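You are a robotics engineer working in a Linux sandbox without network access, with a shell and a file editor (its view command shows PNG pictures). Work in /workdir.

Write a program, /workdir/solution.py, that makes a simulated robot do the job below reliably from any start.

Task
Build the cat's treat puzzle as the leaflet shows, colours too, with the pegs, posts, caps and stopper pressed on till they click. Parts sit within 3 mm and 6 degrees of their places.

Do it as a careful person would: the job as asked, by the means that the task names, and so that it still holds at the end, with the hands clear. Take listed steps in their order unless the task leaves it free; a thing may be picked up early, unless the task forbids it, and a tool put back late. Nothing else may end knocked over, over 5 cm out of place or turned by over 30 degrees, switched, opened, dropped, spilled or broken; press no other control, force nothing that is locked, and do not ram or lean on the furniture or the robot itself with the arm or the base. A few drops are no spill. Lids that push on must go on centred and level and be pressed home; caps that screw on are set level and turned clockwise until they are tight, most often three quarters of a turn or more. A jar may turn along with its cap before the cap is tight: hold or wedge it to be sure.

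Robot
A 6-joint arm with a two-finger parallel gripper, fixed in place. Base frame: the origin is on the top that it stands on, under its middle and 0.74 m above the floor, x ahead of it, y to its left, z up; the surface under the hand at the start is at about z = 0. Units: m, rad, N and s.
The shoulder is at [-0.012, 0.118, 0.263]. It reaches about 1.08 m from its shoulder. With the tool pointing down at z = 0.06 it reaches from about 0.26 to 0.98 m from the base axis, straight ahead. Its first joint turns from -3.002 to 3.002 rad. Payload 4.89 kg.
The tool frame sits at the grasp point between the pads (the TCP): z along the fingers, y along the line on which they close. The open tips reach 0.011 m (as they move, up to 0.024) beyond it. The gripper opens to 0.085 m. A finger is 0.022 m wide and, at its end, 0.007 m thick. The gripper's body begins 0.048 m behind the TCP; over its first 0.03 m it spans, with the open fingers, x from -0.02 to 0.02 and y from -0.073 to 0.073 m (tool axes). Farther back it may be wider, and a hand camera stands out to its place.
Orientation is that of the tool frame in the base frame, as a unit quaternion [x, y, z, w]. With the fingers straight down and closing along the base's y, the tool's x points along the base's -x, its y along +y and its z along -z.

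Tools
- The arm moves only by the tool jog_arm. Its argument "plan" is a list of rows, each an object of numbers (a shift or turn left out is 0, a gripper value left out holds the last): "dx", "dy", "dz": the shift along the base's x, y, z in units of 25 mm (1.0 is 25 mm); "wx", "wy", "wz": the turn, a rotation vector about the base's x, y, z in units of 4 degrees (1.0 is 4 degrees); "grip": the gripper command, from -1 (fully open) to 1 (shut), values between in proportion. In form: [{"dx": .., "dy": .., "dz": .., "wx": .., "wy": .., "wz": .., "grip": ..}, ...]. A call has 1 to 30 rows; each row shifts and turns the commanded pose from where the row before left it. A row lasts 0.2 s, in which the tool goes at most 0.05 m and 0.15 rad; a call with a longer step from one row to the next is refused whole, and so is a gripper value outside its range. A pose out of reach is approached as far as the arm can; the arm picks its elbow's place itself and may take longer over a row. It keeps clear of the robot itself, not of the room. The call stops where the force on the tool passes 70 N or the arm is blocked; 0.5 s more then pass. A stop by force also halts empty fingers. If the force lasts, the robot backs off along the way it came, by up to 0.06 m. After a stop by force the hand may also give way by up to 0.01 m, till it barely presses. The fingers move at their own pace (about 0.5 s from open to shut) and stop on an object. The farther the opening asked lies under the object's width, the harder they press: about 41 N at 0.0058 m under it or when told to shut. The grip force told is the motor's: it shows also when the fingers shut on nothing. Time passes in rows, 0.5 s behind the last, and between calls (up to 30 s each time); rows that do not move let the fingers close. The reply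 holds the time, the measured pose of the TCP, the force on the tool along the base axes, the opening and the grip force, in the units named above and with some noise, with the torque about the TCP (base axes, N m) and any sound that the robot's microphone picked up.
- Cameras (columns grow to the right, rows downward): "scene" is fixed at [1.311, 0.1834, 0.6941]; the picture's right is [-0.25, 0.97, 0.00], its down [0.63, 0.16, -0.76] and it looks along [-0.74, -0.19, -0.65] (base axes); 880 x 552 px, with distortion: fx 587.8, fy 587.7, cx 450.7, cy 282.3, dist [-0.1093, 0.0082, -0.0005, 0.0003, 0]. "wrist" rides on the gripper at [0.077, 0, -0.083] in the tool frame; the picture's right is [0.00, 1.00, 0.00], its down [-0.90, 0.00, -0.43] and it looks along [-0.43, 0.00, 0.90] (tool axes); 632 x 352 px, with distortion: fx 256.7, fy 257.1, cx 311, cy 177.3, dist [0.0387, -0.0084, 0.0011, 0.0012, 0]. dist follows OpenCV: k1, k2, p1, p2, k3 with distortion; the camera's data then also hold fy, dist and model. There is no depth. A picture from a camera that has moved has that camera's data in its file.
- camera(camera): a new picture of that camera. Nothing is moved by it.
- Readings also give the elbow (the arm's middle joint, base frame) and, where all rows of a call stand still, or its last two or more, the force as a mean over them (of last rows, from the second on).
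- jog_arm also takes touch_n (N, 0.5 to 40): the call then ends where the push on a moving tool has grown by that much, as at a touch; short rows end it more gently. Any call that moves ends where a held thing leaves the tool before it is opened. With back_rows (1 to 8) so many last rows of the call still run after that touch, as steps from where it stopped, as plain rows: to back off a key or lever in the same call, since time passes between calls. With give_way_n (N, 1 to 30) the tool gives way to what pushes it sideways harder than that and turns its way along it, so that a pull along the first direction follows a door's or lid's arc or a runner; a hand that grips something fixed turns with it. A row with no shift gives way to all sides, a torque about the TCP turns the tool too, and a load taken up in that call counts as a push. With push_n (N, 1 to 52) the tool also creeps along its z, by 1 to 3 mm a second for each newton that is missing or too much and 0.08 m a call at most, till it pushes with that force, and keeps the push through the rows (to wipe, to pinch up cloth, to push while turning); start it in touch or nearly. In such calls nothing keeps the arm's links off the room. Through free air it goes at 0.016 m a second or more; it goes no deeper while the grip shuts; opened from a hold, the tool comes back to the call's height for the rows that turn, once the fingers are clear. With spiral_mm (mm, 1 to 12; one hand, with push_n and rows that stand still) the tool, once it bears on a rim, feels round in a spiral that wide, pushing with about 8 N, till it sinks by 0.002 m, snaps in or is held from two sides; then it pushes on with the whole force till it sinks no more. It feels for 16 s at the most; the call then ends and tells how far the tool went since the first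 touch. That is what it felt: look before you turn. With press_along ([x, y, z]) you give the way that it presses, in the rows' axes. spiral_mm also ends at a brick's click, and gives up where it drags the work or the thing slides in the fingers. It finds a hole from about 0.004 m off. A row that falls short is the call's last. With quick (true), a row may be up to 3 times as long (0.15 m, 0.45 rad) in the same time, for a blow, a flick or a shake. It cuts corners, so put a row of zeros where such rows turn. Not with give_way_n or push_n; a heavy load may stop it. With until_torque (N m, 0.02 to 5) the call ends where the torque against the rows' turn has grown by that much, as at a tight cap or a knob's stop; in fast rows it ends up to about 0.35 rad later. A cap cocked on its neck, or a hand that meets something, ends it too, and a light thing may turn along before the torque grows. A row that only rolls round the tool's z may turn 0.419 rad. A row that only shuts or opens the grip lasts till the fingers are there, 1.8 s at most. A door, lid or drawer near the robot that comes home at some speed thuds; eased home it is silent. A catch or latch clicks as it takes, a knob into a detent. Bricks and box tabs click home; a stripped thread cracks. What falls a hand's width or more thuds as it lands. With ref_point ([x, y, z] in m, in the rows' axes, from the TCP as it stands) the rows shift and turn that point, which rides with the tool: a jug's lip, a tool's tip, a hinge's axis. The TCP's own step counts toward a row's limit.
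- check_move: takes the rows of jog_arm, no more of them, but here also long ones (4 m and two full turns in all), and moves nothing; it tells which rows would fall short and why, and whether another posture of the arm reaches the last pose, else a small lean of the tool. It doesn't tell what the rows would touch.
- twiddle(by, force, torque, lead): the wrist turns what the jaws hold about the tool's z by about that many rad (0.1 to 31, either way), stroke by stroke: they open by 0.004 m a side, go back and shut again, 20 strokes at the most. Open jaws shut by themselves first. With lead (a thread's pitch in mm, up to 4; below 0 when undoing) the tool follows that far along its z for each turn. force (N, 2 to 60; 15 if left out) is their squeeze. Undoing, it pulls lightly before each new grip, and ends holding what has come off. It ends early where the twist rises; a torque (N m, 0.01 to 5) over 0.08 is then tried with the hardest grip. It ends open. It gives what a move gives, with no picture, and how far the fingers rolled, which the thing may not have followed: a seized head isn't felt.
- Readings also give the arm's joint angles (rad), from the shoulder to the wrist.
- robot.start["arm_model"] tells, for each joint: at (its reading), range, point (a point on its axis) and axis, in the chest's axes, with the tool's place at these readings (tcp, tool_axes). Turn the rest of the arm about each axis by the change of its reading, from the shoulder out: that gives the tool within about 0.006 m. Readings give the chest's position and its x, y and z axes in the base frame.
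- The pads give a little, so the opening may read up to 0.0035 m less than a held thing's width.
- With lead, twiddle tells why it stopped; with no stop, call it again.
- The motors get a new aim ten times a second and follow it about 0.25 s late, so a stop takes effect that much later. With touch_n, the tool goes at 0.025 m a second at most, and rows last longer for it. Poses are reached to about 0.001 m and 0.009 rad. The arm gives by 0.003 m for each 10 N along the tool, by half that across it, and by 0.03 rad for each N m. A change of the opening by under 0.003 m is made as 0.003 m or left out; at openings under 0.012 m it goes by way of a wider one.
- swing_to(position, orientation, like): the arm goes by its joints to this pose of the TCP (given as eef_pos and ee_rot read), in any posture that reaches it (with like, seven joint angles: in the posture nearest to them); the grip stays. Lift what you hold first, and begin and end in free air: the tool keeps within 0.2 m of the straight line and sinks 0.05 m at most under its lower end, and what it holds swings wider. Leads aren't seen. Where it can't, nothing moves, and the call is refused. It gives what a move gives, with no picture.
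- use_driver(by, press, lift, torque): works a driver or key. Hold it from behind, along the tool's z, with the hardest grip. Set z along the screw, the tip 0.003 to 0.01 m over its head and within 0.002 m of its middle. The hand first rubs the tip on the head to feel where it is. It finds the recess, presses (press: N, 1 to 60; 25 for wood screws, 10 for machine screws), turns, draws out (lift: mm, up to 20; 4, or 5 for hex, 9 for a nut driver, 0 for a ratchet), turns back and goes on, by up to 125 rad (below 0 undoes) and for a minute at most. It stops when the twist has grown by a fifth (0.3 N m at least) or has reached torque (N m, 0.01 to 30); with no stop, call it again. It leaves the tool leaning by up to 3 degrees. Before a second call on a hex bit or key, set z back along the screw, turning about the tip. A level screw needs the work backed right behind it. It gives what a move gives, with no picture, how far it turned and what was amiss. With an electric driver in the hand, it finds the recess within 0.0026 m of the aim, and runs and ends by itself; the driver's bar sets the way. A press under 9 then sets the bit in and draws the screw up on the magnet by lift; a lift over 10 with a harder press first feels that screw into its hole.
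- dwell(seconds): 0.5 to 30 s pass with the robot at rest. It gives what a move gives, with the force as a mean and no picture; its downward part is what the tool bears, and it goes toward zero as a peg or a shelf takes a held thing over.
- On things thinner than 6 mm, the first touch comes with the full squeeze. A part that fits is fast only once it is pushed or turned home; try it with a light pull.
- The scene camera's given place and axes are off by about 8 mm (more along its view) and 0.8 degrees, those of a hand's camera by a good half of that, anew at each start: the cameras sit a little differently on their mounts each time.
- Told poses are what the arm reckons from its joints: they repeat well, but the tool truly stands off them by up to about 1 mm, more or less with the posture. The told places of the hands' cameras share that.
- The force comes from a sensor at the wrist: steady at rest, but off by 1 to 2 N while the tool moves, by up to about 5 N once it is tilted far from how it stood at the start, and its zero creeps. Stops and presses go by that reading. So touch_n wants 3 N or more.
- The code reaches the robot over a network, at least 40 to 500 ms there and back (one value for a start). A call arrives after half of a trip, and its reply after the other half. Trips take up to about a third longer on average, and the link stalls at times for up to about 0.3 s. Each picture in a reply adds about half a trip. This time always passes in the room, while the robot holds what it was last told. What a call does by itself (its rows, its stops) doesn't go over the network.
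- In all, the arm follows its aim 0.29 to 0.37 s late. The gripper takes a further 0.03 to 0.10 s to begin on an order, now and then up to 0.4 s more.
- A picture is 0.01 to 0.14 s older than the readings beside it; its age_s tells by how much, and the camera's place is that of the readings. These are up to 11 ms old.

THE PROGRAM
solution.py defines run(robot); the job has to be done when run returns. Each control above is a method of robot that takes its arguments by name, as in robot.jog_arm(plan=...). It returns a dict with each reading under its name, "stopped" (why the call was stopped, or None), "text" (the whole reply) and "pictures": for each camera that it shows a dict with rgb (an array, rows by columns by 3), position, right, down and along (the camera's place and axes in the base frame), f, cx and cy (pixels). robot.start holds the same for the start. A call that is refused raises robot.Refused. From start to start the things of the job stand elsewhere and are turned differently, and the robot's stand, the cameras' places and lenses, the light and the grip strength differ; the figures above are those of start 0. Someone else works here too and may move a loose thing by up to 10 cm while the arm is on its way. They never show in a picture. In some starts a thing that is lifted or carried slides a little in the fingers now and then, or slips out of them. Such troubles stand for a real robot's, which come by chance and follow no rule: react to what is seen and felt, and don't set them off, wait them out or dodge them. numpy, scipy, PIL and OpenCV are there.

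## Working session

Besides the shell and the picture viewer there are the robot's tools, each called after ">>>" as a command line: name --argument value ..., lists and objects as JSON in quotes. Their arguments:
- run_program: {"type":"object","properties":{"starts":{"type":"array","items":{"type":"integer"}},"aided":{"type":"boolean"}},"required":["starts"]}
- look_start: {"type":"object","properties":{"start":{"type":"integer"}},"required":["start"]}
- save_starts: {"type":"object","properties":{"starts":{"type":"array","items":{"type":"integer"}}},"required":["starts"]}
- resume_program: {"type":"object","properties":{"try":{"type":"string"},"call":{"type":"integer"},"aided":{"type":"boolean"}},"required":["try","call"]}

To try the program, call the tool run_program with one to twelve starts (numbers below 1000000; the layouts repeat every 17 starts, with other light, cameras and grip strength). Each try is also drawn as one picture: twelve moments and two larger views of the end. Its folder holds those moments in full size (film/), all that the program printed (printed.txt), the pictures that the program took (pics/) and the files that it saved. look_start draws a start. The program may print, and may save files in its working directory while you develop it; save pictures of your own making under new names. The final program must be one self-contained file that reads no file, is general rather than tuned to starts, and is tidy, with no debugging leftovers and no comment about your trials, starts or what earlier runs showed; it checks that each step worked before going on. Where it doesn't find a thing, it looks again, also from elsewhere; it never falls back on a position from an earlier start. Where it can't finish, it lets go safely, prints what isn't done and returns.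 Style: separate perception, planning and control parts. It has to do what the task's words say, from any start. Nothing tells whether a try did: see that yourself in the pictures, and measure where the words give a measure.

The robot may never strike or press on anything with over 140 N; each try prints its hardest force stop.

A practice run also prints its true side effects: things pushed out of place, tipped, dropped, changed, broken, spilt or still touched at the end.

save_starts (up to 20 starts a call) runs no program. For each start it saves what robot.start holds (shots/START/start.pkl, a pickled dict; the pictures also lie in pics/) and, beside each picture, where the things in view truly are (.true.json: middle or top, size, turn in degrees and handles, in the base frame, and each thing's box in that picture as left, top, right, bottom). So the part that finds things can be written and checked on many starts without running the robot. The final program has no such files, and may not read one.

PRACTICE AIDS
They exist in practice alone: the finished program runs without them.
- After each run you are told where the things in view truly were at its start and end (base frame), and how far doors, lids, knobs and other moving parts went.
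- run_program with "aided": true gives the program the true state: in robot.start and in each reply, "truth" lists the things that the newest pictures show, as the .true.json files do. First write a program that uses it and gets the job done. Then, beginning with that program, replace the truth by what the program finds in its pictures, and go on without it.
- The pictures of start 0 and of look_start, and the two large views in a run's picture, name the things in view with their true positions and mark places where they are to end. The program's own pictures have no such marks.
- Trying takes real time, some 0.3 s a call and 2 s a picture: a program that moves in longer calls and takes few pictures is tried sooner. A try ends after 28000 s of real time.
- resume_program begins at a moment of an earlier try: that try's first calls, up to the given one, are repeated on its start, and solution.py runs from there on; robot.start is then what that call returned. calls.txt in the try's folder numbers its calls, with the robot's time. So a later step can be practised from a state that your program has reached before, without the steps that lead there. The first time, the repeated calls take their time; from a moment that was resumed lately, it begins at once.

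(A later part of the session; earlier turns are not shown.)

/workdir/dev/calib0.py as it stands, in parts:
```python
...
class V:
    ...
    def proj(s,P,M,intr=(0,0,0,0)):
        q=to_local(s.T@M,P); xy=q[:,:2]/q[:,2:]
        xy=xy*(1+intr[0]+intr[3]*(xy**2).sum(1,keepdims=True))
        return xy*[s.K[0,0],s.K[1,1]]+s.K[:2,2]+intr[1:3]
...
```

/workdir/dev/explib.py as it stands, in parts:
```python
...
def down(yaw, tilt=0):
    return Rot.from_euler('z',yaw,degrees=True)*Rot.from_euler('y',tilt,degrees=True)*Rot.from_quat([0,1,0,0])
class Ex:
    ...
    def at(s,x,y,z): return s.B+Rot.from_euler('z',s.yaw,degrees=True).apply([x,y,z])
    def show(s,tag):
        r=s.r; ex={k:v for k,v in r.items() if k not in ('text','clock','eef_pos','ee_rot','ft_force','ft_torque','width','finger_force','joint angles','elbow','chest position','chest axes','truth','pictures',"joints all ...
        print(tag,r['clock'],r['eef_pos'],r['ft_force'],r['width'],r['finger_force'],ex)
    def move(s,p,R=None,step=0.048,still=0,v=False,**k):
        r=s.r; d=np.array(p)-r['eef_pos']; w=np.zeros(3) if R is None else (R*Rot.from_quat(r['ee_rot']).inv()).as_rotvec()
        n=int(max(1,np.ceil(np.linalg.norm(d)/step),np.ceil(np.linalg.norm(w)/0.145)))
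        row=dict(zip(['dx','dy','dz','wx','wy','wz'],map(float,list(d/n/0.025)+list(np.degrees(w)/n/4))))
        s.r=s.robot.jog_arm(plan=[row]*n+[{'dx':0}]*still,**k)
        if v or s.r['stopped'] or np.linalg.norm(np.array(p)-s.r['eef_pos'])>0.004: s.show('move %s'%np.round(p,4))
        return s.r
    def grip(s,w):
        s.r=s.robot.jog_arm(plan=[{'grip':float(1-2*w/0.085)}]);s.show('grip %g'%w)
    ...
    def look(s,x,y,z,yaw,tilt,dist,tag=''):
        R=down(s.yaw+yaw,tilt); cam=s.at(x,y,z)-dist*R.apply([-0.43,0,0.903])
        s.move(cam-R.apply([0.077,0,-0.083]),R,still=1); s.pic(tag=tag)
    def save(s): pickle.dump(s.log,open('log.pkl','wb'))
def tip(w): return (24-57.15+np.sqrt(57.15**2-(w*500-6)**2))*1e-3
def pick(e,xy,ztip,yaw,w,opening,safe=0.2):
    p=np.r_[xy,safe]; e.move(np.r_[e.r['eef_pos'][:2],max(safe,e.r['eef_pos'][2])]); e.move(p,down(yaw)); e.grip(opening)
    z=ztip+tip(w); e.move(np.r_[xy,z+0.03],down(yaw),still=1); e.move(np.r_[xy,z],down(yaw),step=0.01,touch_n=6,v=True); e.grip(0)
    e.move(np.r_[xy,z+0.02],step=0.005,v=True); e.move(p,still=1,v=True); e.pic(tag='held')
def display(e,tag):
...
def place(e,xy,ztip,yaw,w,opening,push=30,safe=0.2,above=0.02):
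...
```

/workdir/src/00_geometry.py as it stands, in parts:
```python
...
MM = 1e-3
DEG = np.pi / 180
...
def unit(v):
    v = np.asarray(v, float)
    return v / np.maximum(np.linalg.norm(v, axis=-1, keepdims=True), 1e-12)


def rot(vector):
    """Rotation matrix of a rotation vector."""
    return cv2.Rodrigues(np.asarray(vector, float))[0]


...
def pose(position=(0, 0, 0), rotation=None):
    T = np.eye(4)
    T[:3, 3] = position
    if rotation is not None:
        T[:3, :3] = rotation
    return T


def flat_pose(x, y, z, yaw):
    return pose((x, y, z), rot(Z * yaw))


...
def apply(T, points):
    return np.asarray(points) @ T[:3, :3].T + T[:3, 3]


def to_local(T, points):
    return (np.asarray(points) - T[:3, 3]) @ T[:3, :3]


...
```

View /workdir/dev/z.png

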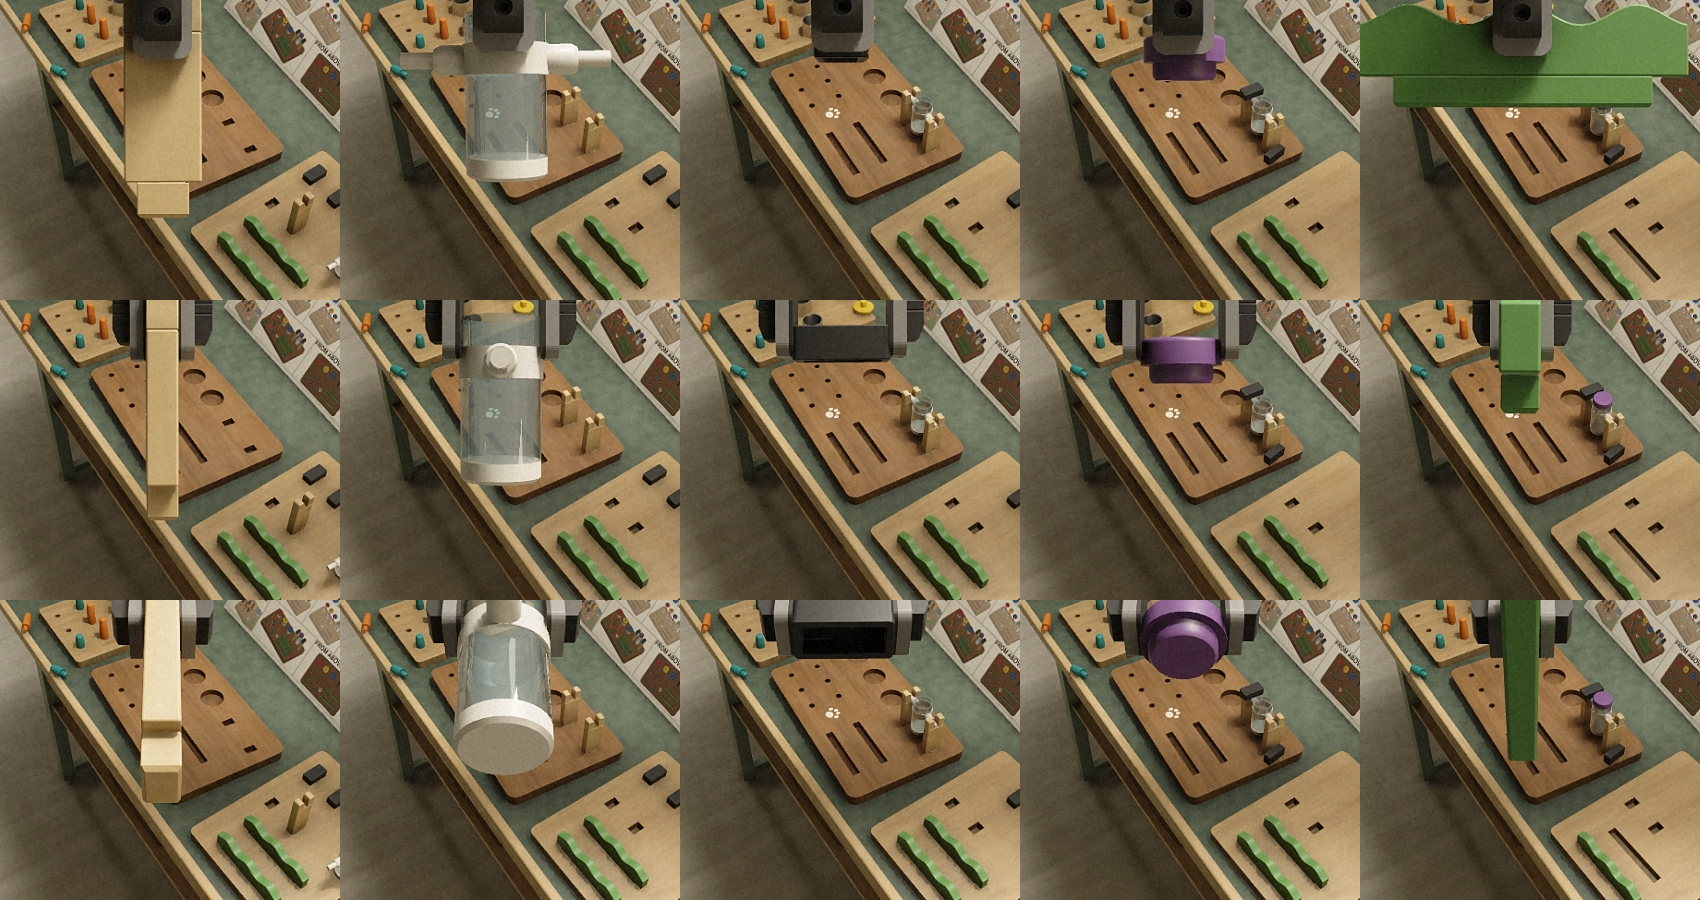

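```bash
cd /workdir; cp runs/006_start5/log.pkl dev/log6.pkl
cat dev/explib.py > solution.py; cat >> solution.py <<'E'
def run(robot):
    e=Ex(robot,[0.5015,-0.4234],85.7)
    p=np.array(robot.start['eef_pos']); p[2]=0.36; e.move(p); e.move([.52,-.45,.36])
    def settle(p,R):
        for i in range(2): e.move(p,R,still=1)
    print('== tips')
    for w in (0.085,0.06,0.04,0.02,0.0):
        settle(e.at(0,0.01,0.06),down(0)); e.grip(w); e.move(e.at(0,0.01,0.022+tip(w)-0.004),step=0.002,touch_n=4); print('expected',0.022+tip(w))
    e.move(e.at(0,0,0.2))
    print('== cup'); pick(e,(.467,-.662),0.034,85.7,0.042,0.056); display(e,'cup')
    place(e,e.at(.004,.062,0)[:2],0.026,85.7,0.042,0.056,push=0)
    print('== cover'); pick(e,(.335,-.673),0.034,85.7,0.012,0.03); display(e,'cover')
    place(e,e.at(.004,.062,0)[:2],0.056,85.7,0.012,0.03,push=0)
    for xy,hole,zt,off in (((.523,-.681),(-.046,-.022),0.040,(0.002,0)),((.577,-.682),(-.046,-.076),0.026,(0.0,0.003)),((.522,-.741),(-.092,-.022),0.040,(0,0))):
        print('== peg'); pick(e,xy,zt,85.7,0.017,0.035)
        if off[0] or off[1]: display(e,'peg')
        q=e.at(hole[0]+off[0],hole[1]+off[1],zt+0.004+tip(0.017)); e.move(np.r_[q[:2],0.2],down(85.7)); settle(q+[0,0,0.017],down(85.7)); print('goal',q)
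        e.move(q,step=0.002,touch_n=4,v=True)
        if off[0] or off[1]:
            e.r=robot.jog_arm(plan=[{'dx':0}]*5,push_n=8 if off[0] else 25,spiral_mm=4); e.show('spiral')
        e.grip(0.035); settle(e.at(*hole,0.13),down(85.7)); e.grip(0)
        e.move(e.at(*hole,0.06),step=0.004,touch_n=4,v=True)
        for f in (10,20,30,50):
            e.r=robot.jog_arm(plan=[{'dx':0}]*6,push_n=f); e.show('push %d'%f)
        e.move(e.at(*hole,0.15),v=True);e.move(e.at(*hole,0.15),v=True)
    e.grip(0.085)
    e.move(e.at(0,0,0.33)); e.look(0.0,0.22,0.09,90,-25,0.26,'leaf'); e.look(0.1,0.2,0.05,90,-15,0.2,'leaf')
    e.save()
E
cat > dev/pr.sh <<'E'
sed -E "s/\{'stopped': \"stopped in row ([0-9]+): the force on the tool changed.*/STOP \1/; s/'mean force': //" $1/printed.txt
E
```

```text
(no output)
```

>>> run_program --starts '[5]' --aided true

```text
start 5: the program ran to its end; ended at 307 s after 173 calls; force stops 0; side effects: none; picture: runs/007_start5/film.png
truly, at the start (base frame, m): cat puzzle board middle [0.502, -0.423, 0.011], turned 86.0 degrees; treat cup middle [0.44, -0.803, 0.035], turned 148.0 degrees; red cup cover middle [0.335, -0.747, 0.031], turned 11.0 degrees; treat cup middle [0.449, -0.74, 0.035], turned 89.0 degrees; yellow cup cover middle [0.335, -0.673, 0.031], turned 180.0 degrees; treat cup middle [0.467, -0.662, 0.035], turned -50.0 degrees; blue cup cover middle [0.365, -0.812, 0.031], turned 89.0 degrees; wavy fence middle [0.598, -0.102, 0.026], turned 92.0 degrees; wavy fence middle [0.548, -0.104, 0.026], turned 92.0 degrees; treat tube middle [0.481, -0.026, 0.05], turned 175.0 degrees; tall peg middle [0.638, -0.828, 0.008], turned -39.0 degrees; short peg middle [0.521, -0.801, 0.026], turned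 89.0 degrees; tall peg middle [0.522, -0.741, 0.036], turned 89.0 degrees; short peg middle [0.643, -0.644, 0.009], turned -69.0 degrees; tall peg middle [0.523, -0.681, 0.036], turned 89.0 degrees; short peg middle [0.577, -0.682, 0.026], turned 89.0 degrees
truly, at the end (base frame, m): cat puzzle board middle [0.502, -0.424, 0.011], turned 86.0 degrees; treat cup middle [0.44, -0.803, 0.035], turned 148.0 degrees; red cup cover middle [0.335, -0.747, 0.031], turned 11.0 degrees; treat cup middle [0.449, -0.74, 0.035], turned 89.0 degrees; yellow cup cover middle [0.44, -0.415, 0.05], turned -180.0 degrees; treat cup middle [0.44, -0.415, 0.027], turned -50.0 degrees; blue cup cover middle [0.365, -0.812, 0.031], turned 89.0 degrees; wavy fence middle [0.598, -0.102, 0.026], turned 92.0 degrees; wavy fence middle [0.548, -0.104, 0.026], turned 92.0 degrees; treat tube middle [0.481, -0.026, 0.05], turned 175.0 degrees; tall peg middle [0.638, -0.828, 0.008], turned -39.0 degrees; short peg middle [0.521, -0.801, 0.026], turned 89.0 degrees; tall peg middle [0.517, -0.517, 0.04], turned 90.0 degrees; short peg middle [0.643, -0.644, 0.009], turned -69.0 degrees; tall peg middle [0.521, -0.471, 0.04], turned 89.0 degrees; short peg middle [0.574, -0.475, 0.03], turned 90.0 degrees
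475   0.15  ] 259.7 [0.5733, -0.474, 0.15] [-0.4, -0.2, -0.2] 0.0 30.0 {}
== peg
grip 0.035 266.0 [0.5224, -0.7414, 0.2001] [0.4, -0.6, 0.6] 0.0348 0.1 {'mean force': [-0.17, -0.47, 0.26]}
move [ 0.522  -0.741   0.0639] 269.6 [0.5225, -0.7406, 0.0639] [-0.4, 0.0, 0.2] 0.0348 0.1 {}
grip 0 270.8 [0.5226, -0.7406, 0.0643] [-0.1, -0.3, 0.6] 0.0163 41.2 {'mean force': [-0.37, -0.15, 0.99]}
move [ 0.522  -0.741   0.0839] 272.4 [0.522, -0.7412, 0.0834] [-0.2, -0.2, 0.8] 0.0163 41.2 {}
move [ 0.522 -0.741  0.2  ] 274.0 [0.5221, -0.74, 0.2011] [-0.1, -0.1, 0.4] 0.0163 41.3 {}
goal [ 0.51654003 -0.51679056  0.06794529]
move [ 0.5165 -0.5168  0.0679] 281.8 [0.5169, -0.517, 0.0685] [-0.2, 0.1, 0.8] 0.0163 40.7 {}
grip 0.035 282.9 [0.5169, -0.517, 0.0684] [-0.4, -0.3, 0.9] 0.0348 0.0 {'mean force': [-0.32, -0.19, 0.85]}
grip 0 286.7 [0.5167, -0.5168, 0.1306] [-0.4, -0.3, 0.8] 0.0 33.0 {'mean force': [-0.4, -0.36, 0.39]}
move [ 0.5165 -0.5168  0.06  ] 289.7 [0.517, -0.517, 0.0937] [-0.4, 0.1, 1.6] 0.0 32.9 {'stopped': "stopped in row 12: the force on the tool changed by as much as was asked; the commanded pose now lies on the row's line, as far along as the tool got", 'stopped in row 12': "the force on the tool changed by as much as was asked; the commanded pose now lies on the row's line, as far along as the tool got"}
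push 10 291.7 [0.5171, -0.5172, 0.0937] [-1.8, 2.0, 9.8] 0.0 30.7 {'mean force': [-1.51, 1.8, 9.0]}
push 20 293.7 [0.5172, -0.5177, 0.094] [-2.7, 3.9, 21.0] 0.0 30.7 {'mean force': [-2.77, 3.88, 18.7]}
push 30 295.6 [0.5171, -0.5176, 0.0939] [-3.3, 6.3, 28.9] 0.0 30.8 {'mean force': [-3.28, 5.95, 28.33]}
push 50 297.6 [0.5178, -0.5182, 0.094] [-5.4, 10.2, 48.4] 0.0 30.6 {'mean force': [-5.07, 9.52, 46.56]}
move [ 0.5165 -0.5168  0.15  ] 298.8 [0.5155, -0.5153, 0.1281] [-0.4, -0.4, 0.5] 0.0 33.2 {}
move [ 0.5165 -0.5168  0.15  ] 299.8 [0.5164, -0.517, 0.1496] [-0.7, -0.2, 0.6] 0.0 32.7 {}
grip 0.085 301.4 [0.5165, -0.517, 0.1494] [-0.7, 0.1, 0.6] 0.0848 0.1 {'mean force': [-0.66, -0.13, 0.63]}
move [ 0.3775 -0.4141  0.2129] 305.0 [0.4571, -0.4192, 0.2874] [-0.6, -1.1, -0.1] 0.0848 0.1 {'out of reach, approached as far as the arm can': 'row 5 (row 5: joint 6 at its end (1 is at the shoulder); short by 0.01 m and 0.087 rad)'}
move [ 0.3434 -0.3112  0.1419] 306.2 [0.4571, -0.4177, 0.2857] [-0.6, -1.4, 0.4] 0.0848 0.1 {'out of reach, approached as far as the arm can': 'row 1 (row 1: joint 6 at its end (1 is at the shoulder); short by 0.028 m and 0.14 rad)'}
```

```bash
cd /workdir; cp runs/007_start5/log.pkl dev/log7.pkl; sh dev/pr.sh runs/007_start5 | cut -c1-330 | grep -E "STOP|expected|goal|spiral|push|grip 0 |==" | head -48; cat > dev/a.py <<'E'
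import pickle,cv2,numpy as np
L=pickle.load(open('runs/007_start5/log.pkl','rb'))
S=[l for l in L if l['cam']=='scene']
ims=[l['pic']['rgb'][190:410,350:560,::-1] for i,l in enumerate(S) if i%3!=1]
top=np.hstack(ims)
W=[l['pic']['rgb'][100:320,206:416,::-1] for l in L if l['cam']=='wrist']
L6=pickle.load(open('dev/log6.pkl','rb'))
W6=[l['pic']['rgb'][100:320,206:416,::-1] for l in L6 if l['cam']=='wrist' and l['tag']=='above']
print(len(W),len(W6))
cv2.imwrite('dev/z.png',np.vstack([top,np.hstack(W[:8]),np.hstack(W6+W6[:1])]))
E
python3 dev/a.py
```

```text
== tips
move [ 0.4915 -0.4227  0.0288] 12.0 [0.4919, -0.4229, 0.0328] [-0.2, -0.5, 1.1] 0.0852 0.4 STOP 16
expected 0.03282581721810295
move [ 0.4915 -0.4227  0.0367] 18.6 [0.4914, -0.4229, 0.041] [-0.7, -0.9, 2.0] 0.06 0.1 STOP 12
expected 0.040716390851880176
move [ 0.4915 -0.4227  0.0403] 25.1 [0.4916, -0.4234, 0.0445] [-0.2, -0.7, 1.4] 0.04 0.2 STOP 11
expected 0.044258686142156445
move [ 0.4915 -0.4227  0.0419] 31.2 [0.4915, -0.4229, 0.0461] [-0.2, -0.6, 0.6] 0.0199 0.2 STOP 9
expected 0.04585984564090663
grip 0 34.7 [0.4923, -0.4221, 0.0601] [-0.6, -0.4, 0.4] 0.0 31.0 {[-0.32, -0.16, 0.21]}
move [ 0.4915 -0.4227  0.0417] 37.4 [0.4915, -0.4238, 0.0458] [-0.7, -0.1, 1.1] 0.0 31.1 STOP 10
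expected 0.045684166660557274
== cup
grip 0 49.8 [0.4672, -0.6625, 0.0566] [0.1, -0.6, 0.6] 0.0404 41.0 {[-0.06, -0.32, 0.68]}
goal z 0.048
move [ 0.44   -0.4148  0.044 ] 83.8 [0.4404, -0.4153, 0.0486] [-0.2, -0.2, 1.2] 0.0404 40.6 STOP 13
== cover
grip 0 96.2 [0.3349, -0.673, 0.0592] [0.2, -0.5, 1.3] 0.0139 41.0 {[0.04, -0.52, 1.25]}
goal z 0.08
== peg
grip 0 141.1 [0.5231, -0.6815, 0.0641] [-0.9, 0.4, 3.1] 0.0163 40.9 {[-0.61, -0.03, 1.64]}
goal [ 0.52013901 -0.46892568  0.06794529]
move [ 0.5201 -0.4689  0.0679] 172.0 [0.5202, -0.4692, 0.0801] [0.0, -0.4, 1.1] 0.0163 40.5 STOP 5
spiral 176.9 [0.5211, -0.4705, 0.0738] [0.2, -0.4, 0.6] 0.0163 40.7 {'stopped': 'stopped in row 5: it sank and bears again, or is held from two sides; the commanded pose is now the measured one', [-1.2, -0.51, 7.48], 'the tool went since the first touch': [0.0009, -0.0014, -0.0063], 'stopped in row 5': 'it sank and bears again, 
grip 0 181.9 [0.5205, -0.4717, 0.1305] [-0.3, -0.4, -0.2] 0.0 32.4 {[-0.39, -0.41, 0.07]}
move [ 0.52   -0.4709  0.06  ] 184.7 [0.5202, -0.4715, 0.0993] [-0.5, -0.4, 0.4] 0.0 32.2 STOP 10
push 10 186.7 [0.5207, -0.4717, 0.0987] [-1.2, 0.1, 10.7] 0.0 30.8 {[-1.0, 0.1, 9.37]}
push 20 188.7 [0.5212, -0.4721, 0.0976] [-0.6, 0.7, 18.8] 0.0 30.7 {[-0.68, 0.57, 17.4]}
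push 30 190.7 [0.521, -0.4724, 0.0939] [-3.0, 3.5, 31.4] 0.0 31.4 {[-3.12, 3.13, 26.8], 'heard': 'snap'}
push 50 192.6 [0.5217, -0.4732, 0.0937] [-4.3, 5.6, 48.4] 0.0 30.8 {[-5.0, 5.95, 46.73]}
== peg
grip 0 204.8 [0.5767, -0.6818, 0.0502] [-0.3, -0.4, 1.6] 0.018 41.3 {[-0.39, -0.17, 1.37]}
goal [ 0.57084549 -0.47474396  0.05394529]
move [ 0.5708 -0.4747  0.0539] 235.0 [0.5708, -0.4741, 0.0662] [-0.4, 0.0, 0.6] 0.018 40.6 STOP 6
spiral 240.6 [0.5739, -0.4746, 0.0542] [-0.6, -0.4, 1.8] 0.018 41.0 {'stopped': 'stopped in row 5: it sank and bears again, or is held from two sides; the commanded pose is now the measured one', [-0.81, 0.88, 9.14], 'the tool went since the first touch': [0.0031, -0.0002, -0.0122], 'heard': 'snap', 'stopped in row 5': 'it sank 
grip 0 245.5 [0.5735, -0.4753, 0.1293] [-0.3, 0.0, 0.0] 0.0 29.9 {[-0.08, -0.16, 0.07]}
move [ 0.5738 -0.475   0.06  ] 249.5 [0.5734, -0.4756, 0.0738] [-0.5, -0.3, 1.7] 0.0 30.9 STOP 17
push 10 251.5 [0.5735, -0.4757, 0.0738] [-2.2, 2.3, 9.9] 0.0 30.5 {[-2.18, 2.06, 9.04]}
push 20 253.5 [0.5736, -0.4758, 0.0737] [-5.0, 5.3, 20.7] 0.0 30.7 {[-4.42, 4.7, 18.82]}
push 30 255.5 [0.5736, -0.4761, 0.0738] [-6.7, 7.7, 29.4] 0.0 31.0 {[-6.55, 7.26, 28.53]}
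push 50 257.5 [0.574, -0.4763, 0.0738] [-10.3, 10.2, 50.3] 0.0 30.2 {[-10.08, 10.61, 47.01]}
== peg
grip 0 270.8 [0.5226, -0.7406, 0.0643] [-0.1, -0.3, 0.6] 0.0163 41.2 {[-0.37, -0.15, 0.99]}
goal [ 0.51654003 -0.51679056  0.06794529]
grip 0 286.7 [0.5167, -0.5168, 0.1306] [-0.4, -0.3, 0.8] 0.0 33.0 {[-0.4, -0.36, 0.39]}
move [ 0.5165 -0.5168  0.06  ] 289.7 [0.517, -0.517, 0.0937] [-0.4, 0.1, 1.6] 0.0 32.9 STOP 12
push 10 291.7 [0.5171, -0.5172, 0.0937] [-1.8, 2.0, 9.8] 0.0 30.7 {[-1.51, 1.8, 9.0]}
push 20 293.7 [0.5172, -0.5177, 0.094] [-2.7, 3.9, 21.0] 0.0 30.7 {[-2.77, 3.88, 18.7]}
11 7
```

View /workdir/dev/z.png

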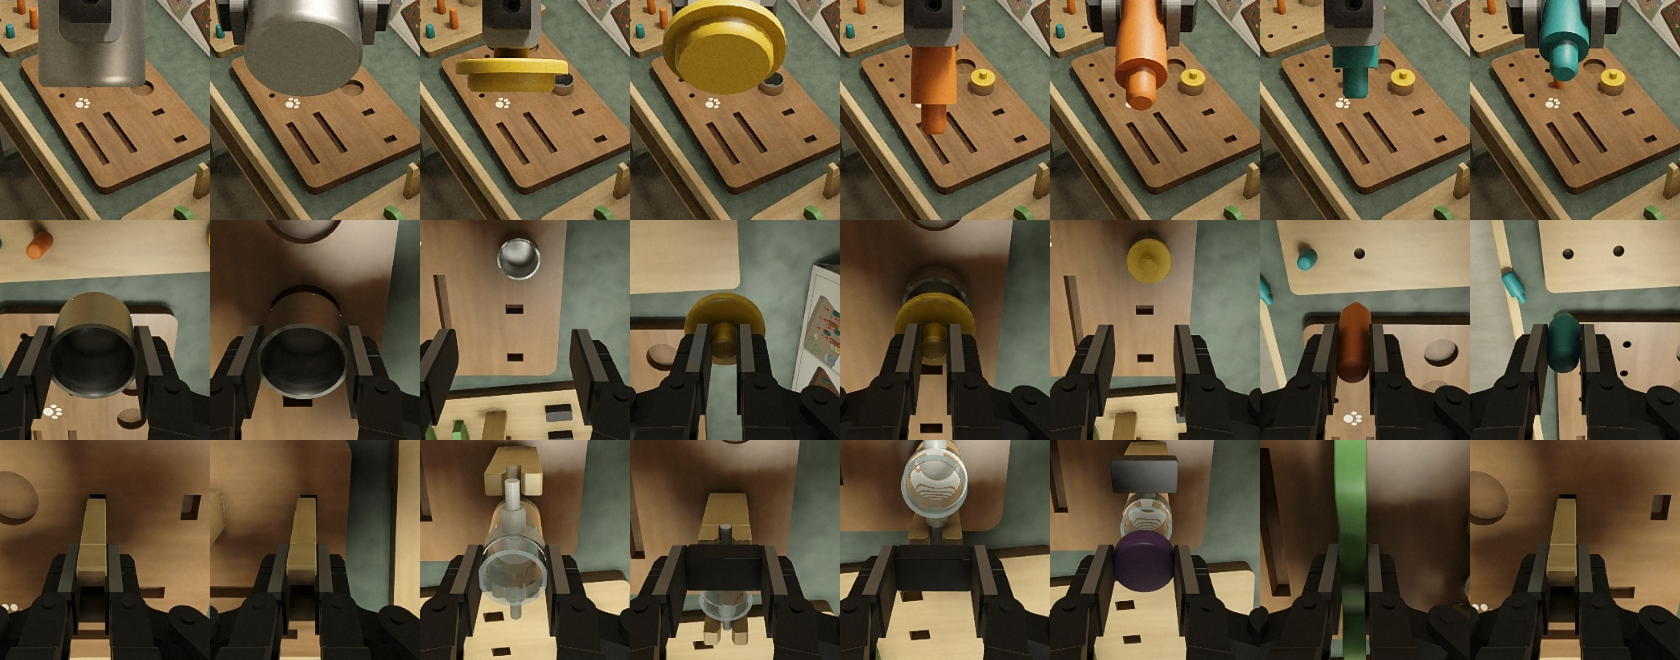

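```bash
cd /workdir; grep -nE " 2(7[4-9]|8[0-9])\.[0-9] s" runs/007_start5/calls.txt; sed -n '/== peg/,$p' runs/007_start5/printed.txt | grep -c snap; grep -E "^move.*(172\.0|235\.0|184\.7)|^spiral" runs/007_start5/printed.txt | sed -E "s/'stopped in row.*//" | cut -c1-420
```

```text
151:151 274.0 s jog_arm
152:152 274.3 s camera
153:153 276.4 s jog_arm
154:154 278.0 s jog_arm
155:155 279.2 s jog_arm
156:156 281.8 s jog_arm
157:157 282.9 s jog_arm
158:158 284.3 s jog_arm
159:159 285.5 s jog_arm
160:160 286.7 s jog_arm
161:161 289.7 s jog_arm
2
move [ 0.5201 -0.4689  0.0679] 172.0 [0.5202, -0.4692, 0.0801] [0.0, -0.4, 1.1] 0.0163 40.5 {'stopped': "stopped in row 5: the force on the tool changed by as much as was asked; the commanded pose now lies on the row's line, as far along as the tool got", 
spiral 176.9 [0.5211, -0.4705, 0.0738] [0.2, -0.4, 0.6] 0.0163 40.7 {'stopped': 
move [ 0.52   -0.4709  0.06  ] 184.7 [0.5202, -0.4715, 0.0993] [-0.5, -0.4, 0.4] 0.0 32.2 {'stopped': "stopped in row 10: the force on the tool changed by as much as was asked; the commanded pose now lies on the row's line, as far along as the tool got", 
move [ 0.5708 -0.4747  0.0539] 235.0 [0.5708, -0.4741, 0.0662] [-0.4, 0.0, 0.6] 0.018 40.6 {'stopped': "stopped in row 6: the force on the tool changed by as much as was asked; the commanded pose now lies on the row's line, as far along as the tool got", 
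spiral 240.6 [0.5739, -0.4746, 0.0542] [-0.6, -0.4, 1.8] 0.018 41.0 {'stopped': 
```

```bash
cd /workdir; cat dev/explib.py > solution.py; cat >> solution.py <<'E'
def run(robot):
    e=Ex(robot,[0.5015,-0.4234],85.7)
    def go(dz,n=1,**k):
        e.r=robot.jog_arm(plan=[{'dz':dz/25/n}]*n+[{'dx':0}]*2,**k); print(dz,e.r['clock'],e.r['eef_pos'],e.r['ft_force'],e.r.get('mean force'),e.r['width'],e.r.get('heard'),(e.r['stopped'] or '')[:40])
    e.show('start')
    go(2); go(-2)
    e.grip(0.035); e.r=robot.dwell(seconds=2); e.show('dwell')
    e.grip(0)
    go(1);go(1);go(1);go(-3)
    for i in range(8): go(-1)
    go(8); go(1);go(1);go(1)
E
```

```text
(no output)
```

>>> resume_program --try "007_start5" --call 156

```text
start 5: the program ran to its end; ended at 312 s after 21 calls; force stops 0; side effects: puzzle peg3 is still touched; picture: runs/008_start5/film.png
truly, at the start (base frame, m): cat puzzle board middle [0.502, -0.423, 0.011], turned 86.0 degrees; treat cup middle [0.44, -0.803, 0.035], turned 148.0 degrees; red cup cover middle [0.335, -0.747, 0.031], turned 11.0 degrees; treat cup middle [0.449, -0.74, 0.035], turned 89.0 degrees; yellow cup cover middle [0.335, -0.673, 0.031], turned 180.0 degrees; treat cup middle [0.467, -0.662, 0.035], turned -50.0 degrees; blue cup cover middle [0.365, -0.812, 0.031], turned 89.0 degrees; wavy fence middle [0.598, -0.102, 0.026], turned 92.0 degrees; wavy fence middle [0.548, -0.104, 0.026], turned 92.0 degrees; treat tube middle [0.481, -0.026, 0.05], turned 175.0 degrees; tall peg middle [0.638, -0.828, 0.008], turned -39.0 degrees; short peg middle [0.521, -0.801, 0.026], turned 89.0 degrees; tall peg middle [0.522, -0.741, 0.036], turned 89.0 degrees; short peg middle [0.643, -0.644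, 0.009], turned -69.0 degrees; tall peg middle [0.523, -0.681, 0.036], turned 89.0 degrees; short peg middle [0.577, -0.682, 0.026], turned 89.0 degrees
truly, at the end (base frame, m): cat puzzle board middle [0.502, -0.424, 0.011], turned 86.0 degrees; treat cup middle [0.44, -0.803, 0.035], turned 148.0 degrees; red cup cover middle [0.335, -0.747, 0.031], turned 11.0 degrees; treat cup middle [0.449, -0.74, 0.035], turned 89.0 degrees; yellow cup cover middle [0.44, -0.415, 0.05], turned -180.0 degrees; treat cup middle [0.44, -0.415, 0.027], turned -50.0 degrees; wavy fence middle [0.598, -0.102, 0.026], turned 92.0 degrees; wavy fence middle [0.548, -0.104, 0.026], turned 92.0 degrees; treat tube middle [0.481, -0.026, 0.05], turned 175.0 degrees; tall peg middle [0.638, -0.828, 0.008], turned -39.0 degrees; short peg middle [0.521, -0.801, 0.026], turned 89.0 degrees; tall peg middle [0.517, -0.517, 0.043], turned 90.0 degrees; short peg middle [0.643, -0.644, 0.009], turned -69.0 degrees; tall peg middle [0.521, -0.471, 0.04], turned 89.0 degrees; short peg middle [0.574, -0.475, 0.03], turned 90.0 degrees; forked post middle [0.493, -0.176, 0.049], turned 92.0 degrees
 [-1.65806, 1.95477], [0.0, 0.0], [0.03491, 2.86234], [-1.15192, 4.76475], [-2.96706, 2.96706], [-3.05433, 3.05433]], 'point': [[0.06, 0.0, 0.0], [0.146, 0.1079, 0.0], [0.146, 0.1079, 0.0], [0.0112, 0.0479, 0.4196], [0.2887, -0.1734, 0.2532], [0.3679, -0.0741, 0.2532], [0.446, -0.1365, 0.1531]], 'axis': [[0.0, 0.0, 1.0], [0.6234, 0.7819, 0.0], [0.0, 0.0, 0.0], [0.6234, 0.7819, 0.0], [-0.6234, -0.7819, 0.0], [-0.7819, 0.6234, 0.0001], [-0.0004, -0.0004, -1.0]], 'slides': [False, False, False, False, False, False, False], 'tcp': [0.4459, -0.1365, 0.0111], 'tool_axes': [[-1.0, 0.0001, 0.0004], [0.0001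, 1.0, -0.0004], [-0.0004, -0.0004, -1.0]]}}
2 283.1 [0.5169, -0.517, 0.0707] [-0.4, -0.1, 0.4] [-0.36, -0.23, 0.51] 0.0163 None 
-2 284.6 [0.5169, -0.517, 0.0684] [0.0, -0.1, 0.8] [-0.19, -0.1, 0.82] 0.0163 None 
grip 0.035 285.7 [0.5169, -0.517, 0.0683] [-0.3, -0.1, 0.4] 0.0348 0.1 {'mean force': [-0.2, -0.22, 0.44]}
dwell 288.4 [0.5169, -0.517, 0.0684] [-0.1, -0.1, 0.2] 0.0348 0.1 {'mean force': [-0.2, -0.2, 0.38]}
grip 0 289.7 [0.5169, -0.517, 0.0685] [-0.5, -0.6, 1.2] 0.0163 40.2 {'mean force': [-0.24, -0.28, 1.03]}
1 291.1 [0.5169, -0.5171, 0.0696] [0.1, -0.9, 0.9] [-0.05, -0.75, 0.75] 0.0163 None 
1 292.4 [0.5168, -0.5169, 0.0704] [-0.5, -0.6, 0.9] [-0.28, -0.71, 0.74] 0.0163 None 
1 293.8 [0.5168, -0.5171, 0.0711] [-0.4, -0.5, 0.1] [-0.33, -0.54, 0.12] 0.0163 None 
-3 295.2 [0.5166, -0.5171, 0.0686] [-0.2, 0.0, 1.5] [-0.2, -0.1, 1.32] 0.0163 None 
-1 296.6 [0.5166, -0.5171, 0.0686] [-0.7, 0.4, 3.4] [-0.48, 0.35, 3.22] 0.0163 None 
-1 298.0 [0.5166, -0.5171, 0.0686] [-0.7, 0.9, 5.2] [-0.88, 1.02, 5.49] 0.0163 None 
-1 299.4 [0.5166, -0.5171, 0.0686] [-1.3, 1.5, 7.8] [-1.36, 1.65, 7.77] 0.0163 None 
-1 300.8 [0.5166, -0.5171, 0.0686] [-1.7, 2.2, 9.8] [-1.87, 2.44, 10.06] 0.0163 None 
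-1 302.1 [0.5166, -0.5171, 0.0686] [-2.7, 3.0, 12.4] [-2.3, 3.16, 12.26] 0.0163 None 
-1 303.5 [0.5167, -0.5171, 0.0686] [-2.7, 3.4, 14.5] [-2.78, 3.83, 14.55] 0.0163 None 
-1 304.9 [0.5167, -0.5172, 0.0686] [-3.0, 4.6, 16.6] [-3.2, 4.5, 16.74] 0.0163 None 
-1 306.3 [0.5167, -0.5172, 0.0686] [-3.7, 5.3, 18.6] [-3.73, 5.22, 18.97] 0.0163 None 
8 307.7 [0.5167, -0.5172, 0.0686] [-0.2, -0.2, 1.0] [-0.2, -0.13, 1.61] 0.0163 None 
1 309.1 [0.5169, -0.5172, 0.0694] [-0.3, -0.2, 0.5] [-0.17, -0.23, 0.49] 0.0163 None 
1 310.4 [0.5168, -0.5173, 0.0702] [-0.1, -0.2, 0.1] [-0.11, -0.05, 0.31] 0.0163 None 
1 311.8 [0.517, -0.517, 0.0712] [-0.4, -0.1, 0.2] [-0.32, -0.07, 0.03] 0.0163 None
```

```bash
cd /workdir
cat > dev/a.py <<'E'
exec(open('dev/calib0.py').read().split("if __name__")[0])
np.set_printoptions(suppress=True,linewidth=150,precision=1)
L=pickle.load(open('runs/004_start0/log.pkl','rb'))
M=pose(np.array([-0.81,5.99,6.94])*MM,rot(np.array([.59,.26,.03])*DEG));B=flat_pose(.608,-.071,0,45*DEG)@pose((-.00067,0,-.0009))
def ray(v,uv,M=M):
    T=v.T@M;d=T[:3,:3]@np.linalg.solve(v.K,np.r_[uv,1]);return T[:3,3],unit(d)
def hit(v,uv,z,M=M):
    o,d=ray(v,uv,M);return to_local(B,o+d*(z-o[2])/d[2])*1e3
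v=V(L[11]['pictures']['wrist'])
def und(v,p,uv): return cv2.undistortPoints(np.array([[uv]],float),v.K,np.array(p['dist']),P=v.K)[0,0]
p=L[11]['pictures']['wrist']
c=[und(v,p,((x-948)/1.5,(y-1056)/1.5)) for x,y in ((1123,1201),(1575,1177))]
print([hit(v,k,0.001) for k in c])
s=pickle.load(open('shots/0/start.pkl','rb'));p=s['pictures']['scene'];sv=V(p)
cs=np.array([und(sv,p,k) for k in ((525.5,87),(703,184.5),(601.5,349),(459,222))])
def corners(x):
    T=B@flat_pose(x[0]*MM,x[1]*MM,0,x[2]*DEG)@pose(rotation=rot(X*x[5]*DEG));return apply(T,np.array([[-.5,1,0],[.5,1,0],[.5,0,0],[-.5,0,0]])*[x[3],x[4],0]*MM),T
r=least_squares(lambda x:(sv.proj(corners(x)[0],np.eye(4))-cs).ravel(),[0,200,0,400,300,60]);print(r.x,r.fun)
print([hit(sv,und(sv,p,k),0,np.eye(4)) for k in ((678,305.5),(224,187))])
def ortho(v,T,x0,x1,y0,y1,k,M=M):
    a,b=np.meshgrid(np.arange(x0,x1,1/k),np.arange(y1,y0,-1/k));uv=v.proj(apply(T,np.c_[a.ravel(),b.ravel(),0*a.ravel()]*MM),M).reshape(a.shape+(2,)).astype('f')
    return cv2.remap(v.rgb,uv[...,0],uv[...,1],cv2.INTER_CUBIC)[:,:,::-1].copy()
T=corners(r.x)[1]
a=ortho(v,T,-225,225,-20,330,2);b=ortho(sv,T,-225,225,-20,330,2,np.eye(4))
cv2.imwrite('dev/z.png',np.hstack([a,b]))
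v=V(L[0]['pictures']['wrist']);p=L[0]['pictures']['wrist']
for nm,pts in (('L',((12,102),(237,100),(243,393),(15,397))),('R',((678,114),(904,112),(905,408),(672,408)))):
    print(nm,[hit(v,und(v,p,np.array(k)/1.5),.017)[:2] for k in pts])
print('edge',hit(v,und(v,p,np.array((466,441))/1.5),0))
E
python3 dev/a.py
```

```text
[array([276.6, 216. ,   1.9]), array([-146.3,  189.4,    1.9])]
[ 27.1 217.9   1.7 424.7 300.   60.6] [-0.5 -0.2  0.5  0.3 -0.5 -0.4  0.4  0.3]
[array([231.8, 412.4,   0.9]), array([-586.5, -181.5,    0.9])]
L [array([-427.9,  152. ]), array([-220.1,  157. ]), array([-213.7, -124.1]), array([-423.6, -125.1])]
R [array([204.4, 144.4]), array([413.2, 143.9]), array([ 413.1, -134.6]), array([ 198.4, -138.1])]
edge [   0.6 -178.7    0.9]
```

View /workdir/dev/z.png

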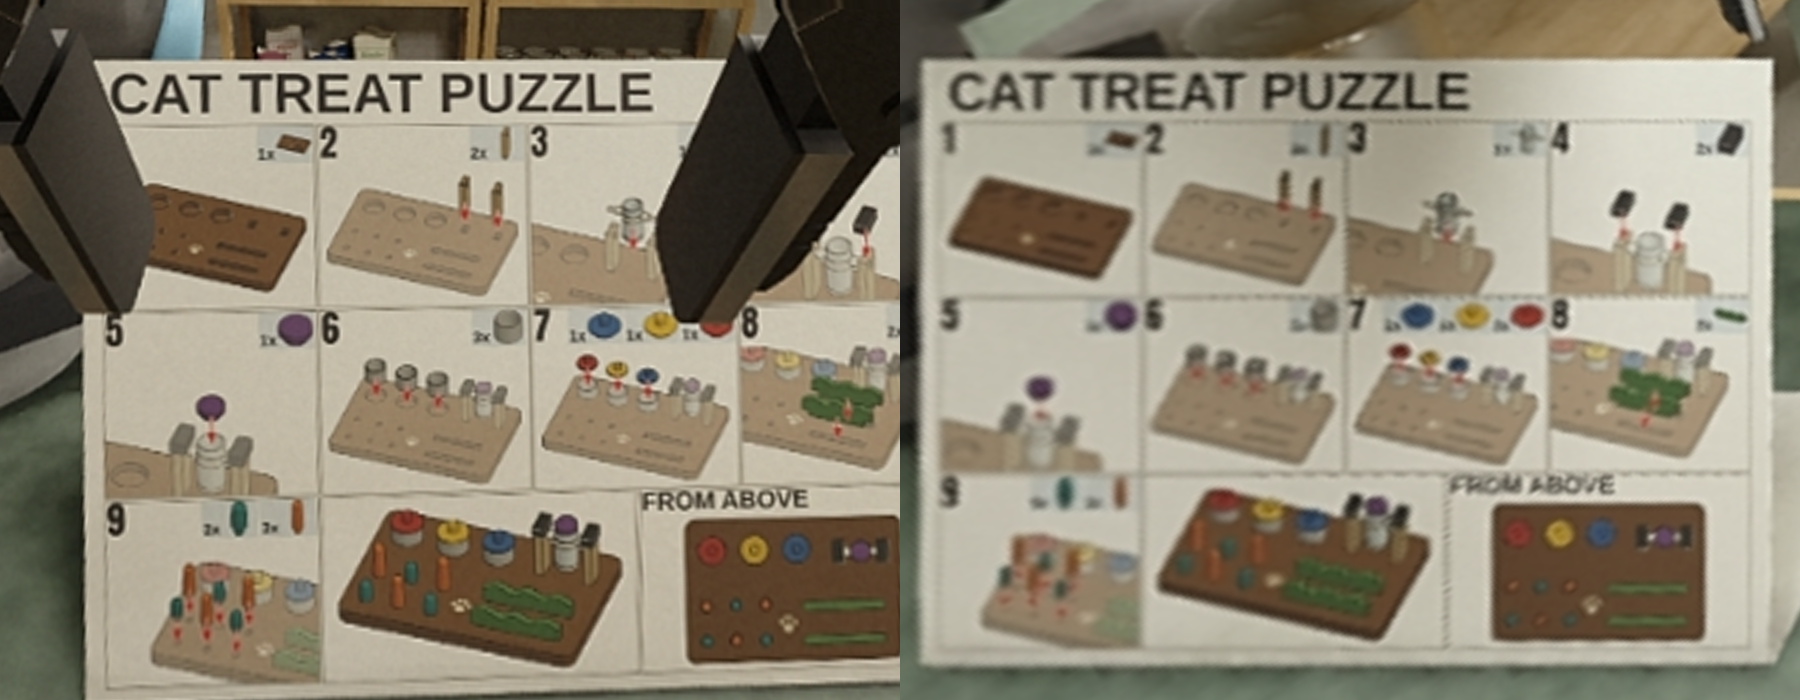

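```bash
cd /workdir
cat > dev/a.py <<'E'
exec(open('dev/calib0.py').read().split("if __name__")[0])
S6=[l for l in pickle.load(open('dev/log6.pkl','rb')) if l['cam']=='scene'];S7=[l for l in pickle.load(open('dev/log7.pkl','rb')) if l['cam']=='scene']
def o(l,ax,hw,z0=-20,z1=70,k=4):
    v=V(l['pic']);T=pose(l['r']['eef_pos'],Rotation.from_quat(l['r']['ee_rot']).as_matrix())
    a,z=np.meshgrid(np.arange(-hw,hw,1/k),np.arange(z0,z1,1/k));P=np.zeros(a.shape+(3,));P[...,ax]=a;P[...,2]=z
    uv=v.proj(apply(T,P.reshape(-1,3)*MM)-v.T[:3,1]*0.011-v.T[:3,0]*0.004,np.eye(4)).reshape(a.shape+(2,)).astype('f')
    im=cv2.remap(v.rgb,uv[...,0],uv[...,1],cv2.INTER_CUBIC)[:,:,::-1];im=(255*(im/255.)**.7).astype(np.uint8).copy()
    for x in range(-60,61,10):
        for y in range(-20,100,10):
            cv2.drawMarker(im,(int((x+hw)*k),int((y-z0)*k)),(0,0,255) if x==0 or y==0 else (255,255,0),0,5)
    return im
r1=np.hstack([o(S7[7],1,20),o(S7[10],1,20),o(S7[4],1,28),o(S7[1],1,28),o(S6[3],0,48),o(S6[4],1,22),o(S6[10],1,22),o(S6[7],1,24)])
r2=np.hstack([o(S6[12],0,70,0,60),o(S7[3],0,28,0,60),o(S7[0],0,28,0,60)]);r2=np.pad(r2,((0,0),(0,r1.shape[1]-r2.shape[1]),(0,0)))
cv2.imwrite('dev/z.png',np.vstack([r1,r2]))
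E
python3 dev/a.py
```

```text
(no output)
```

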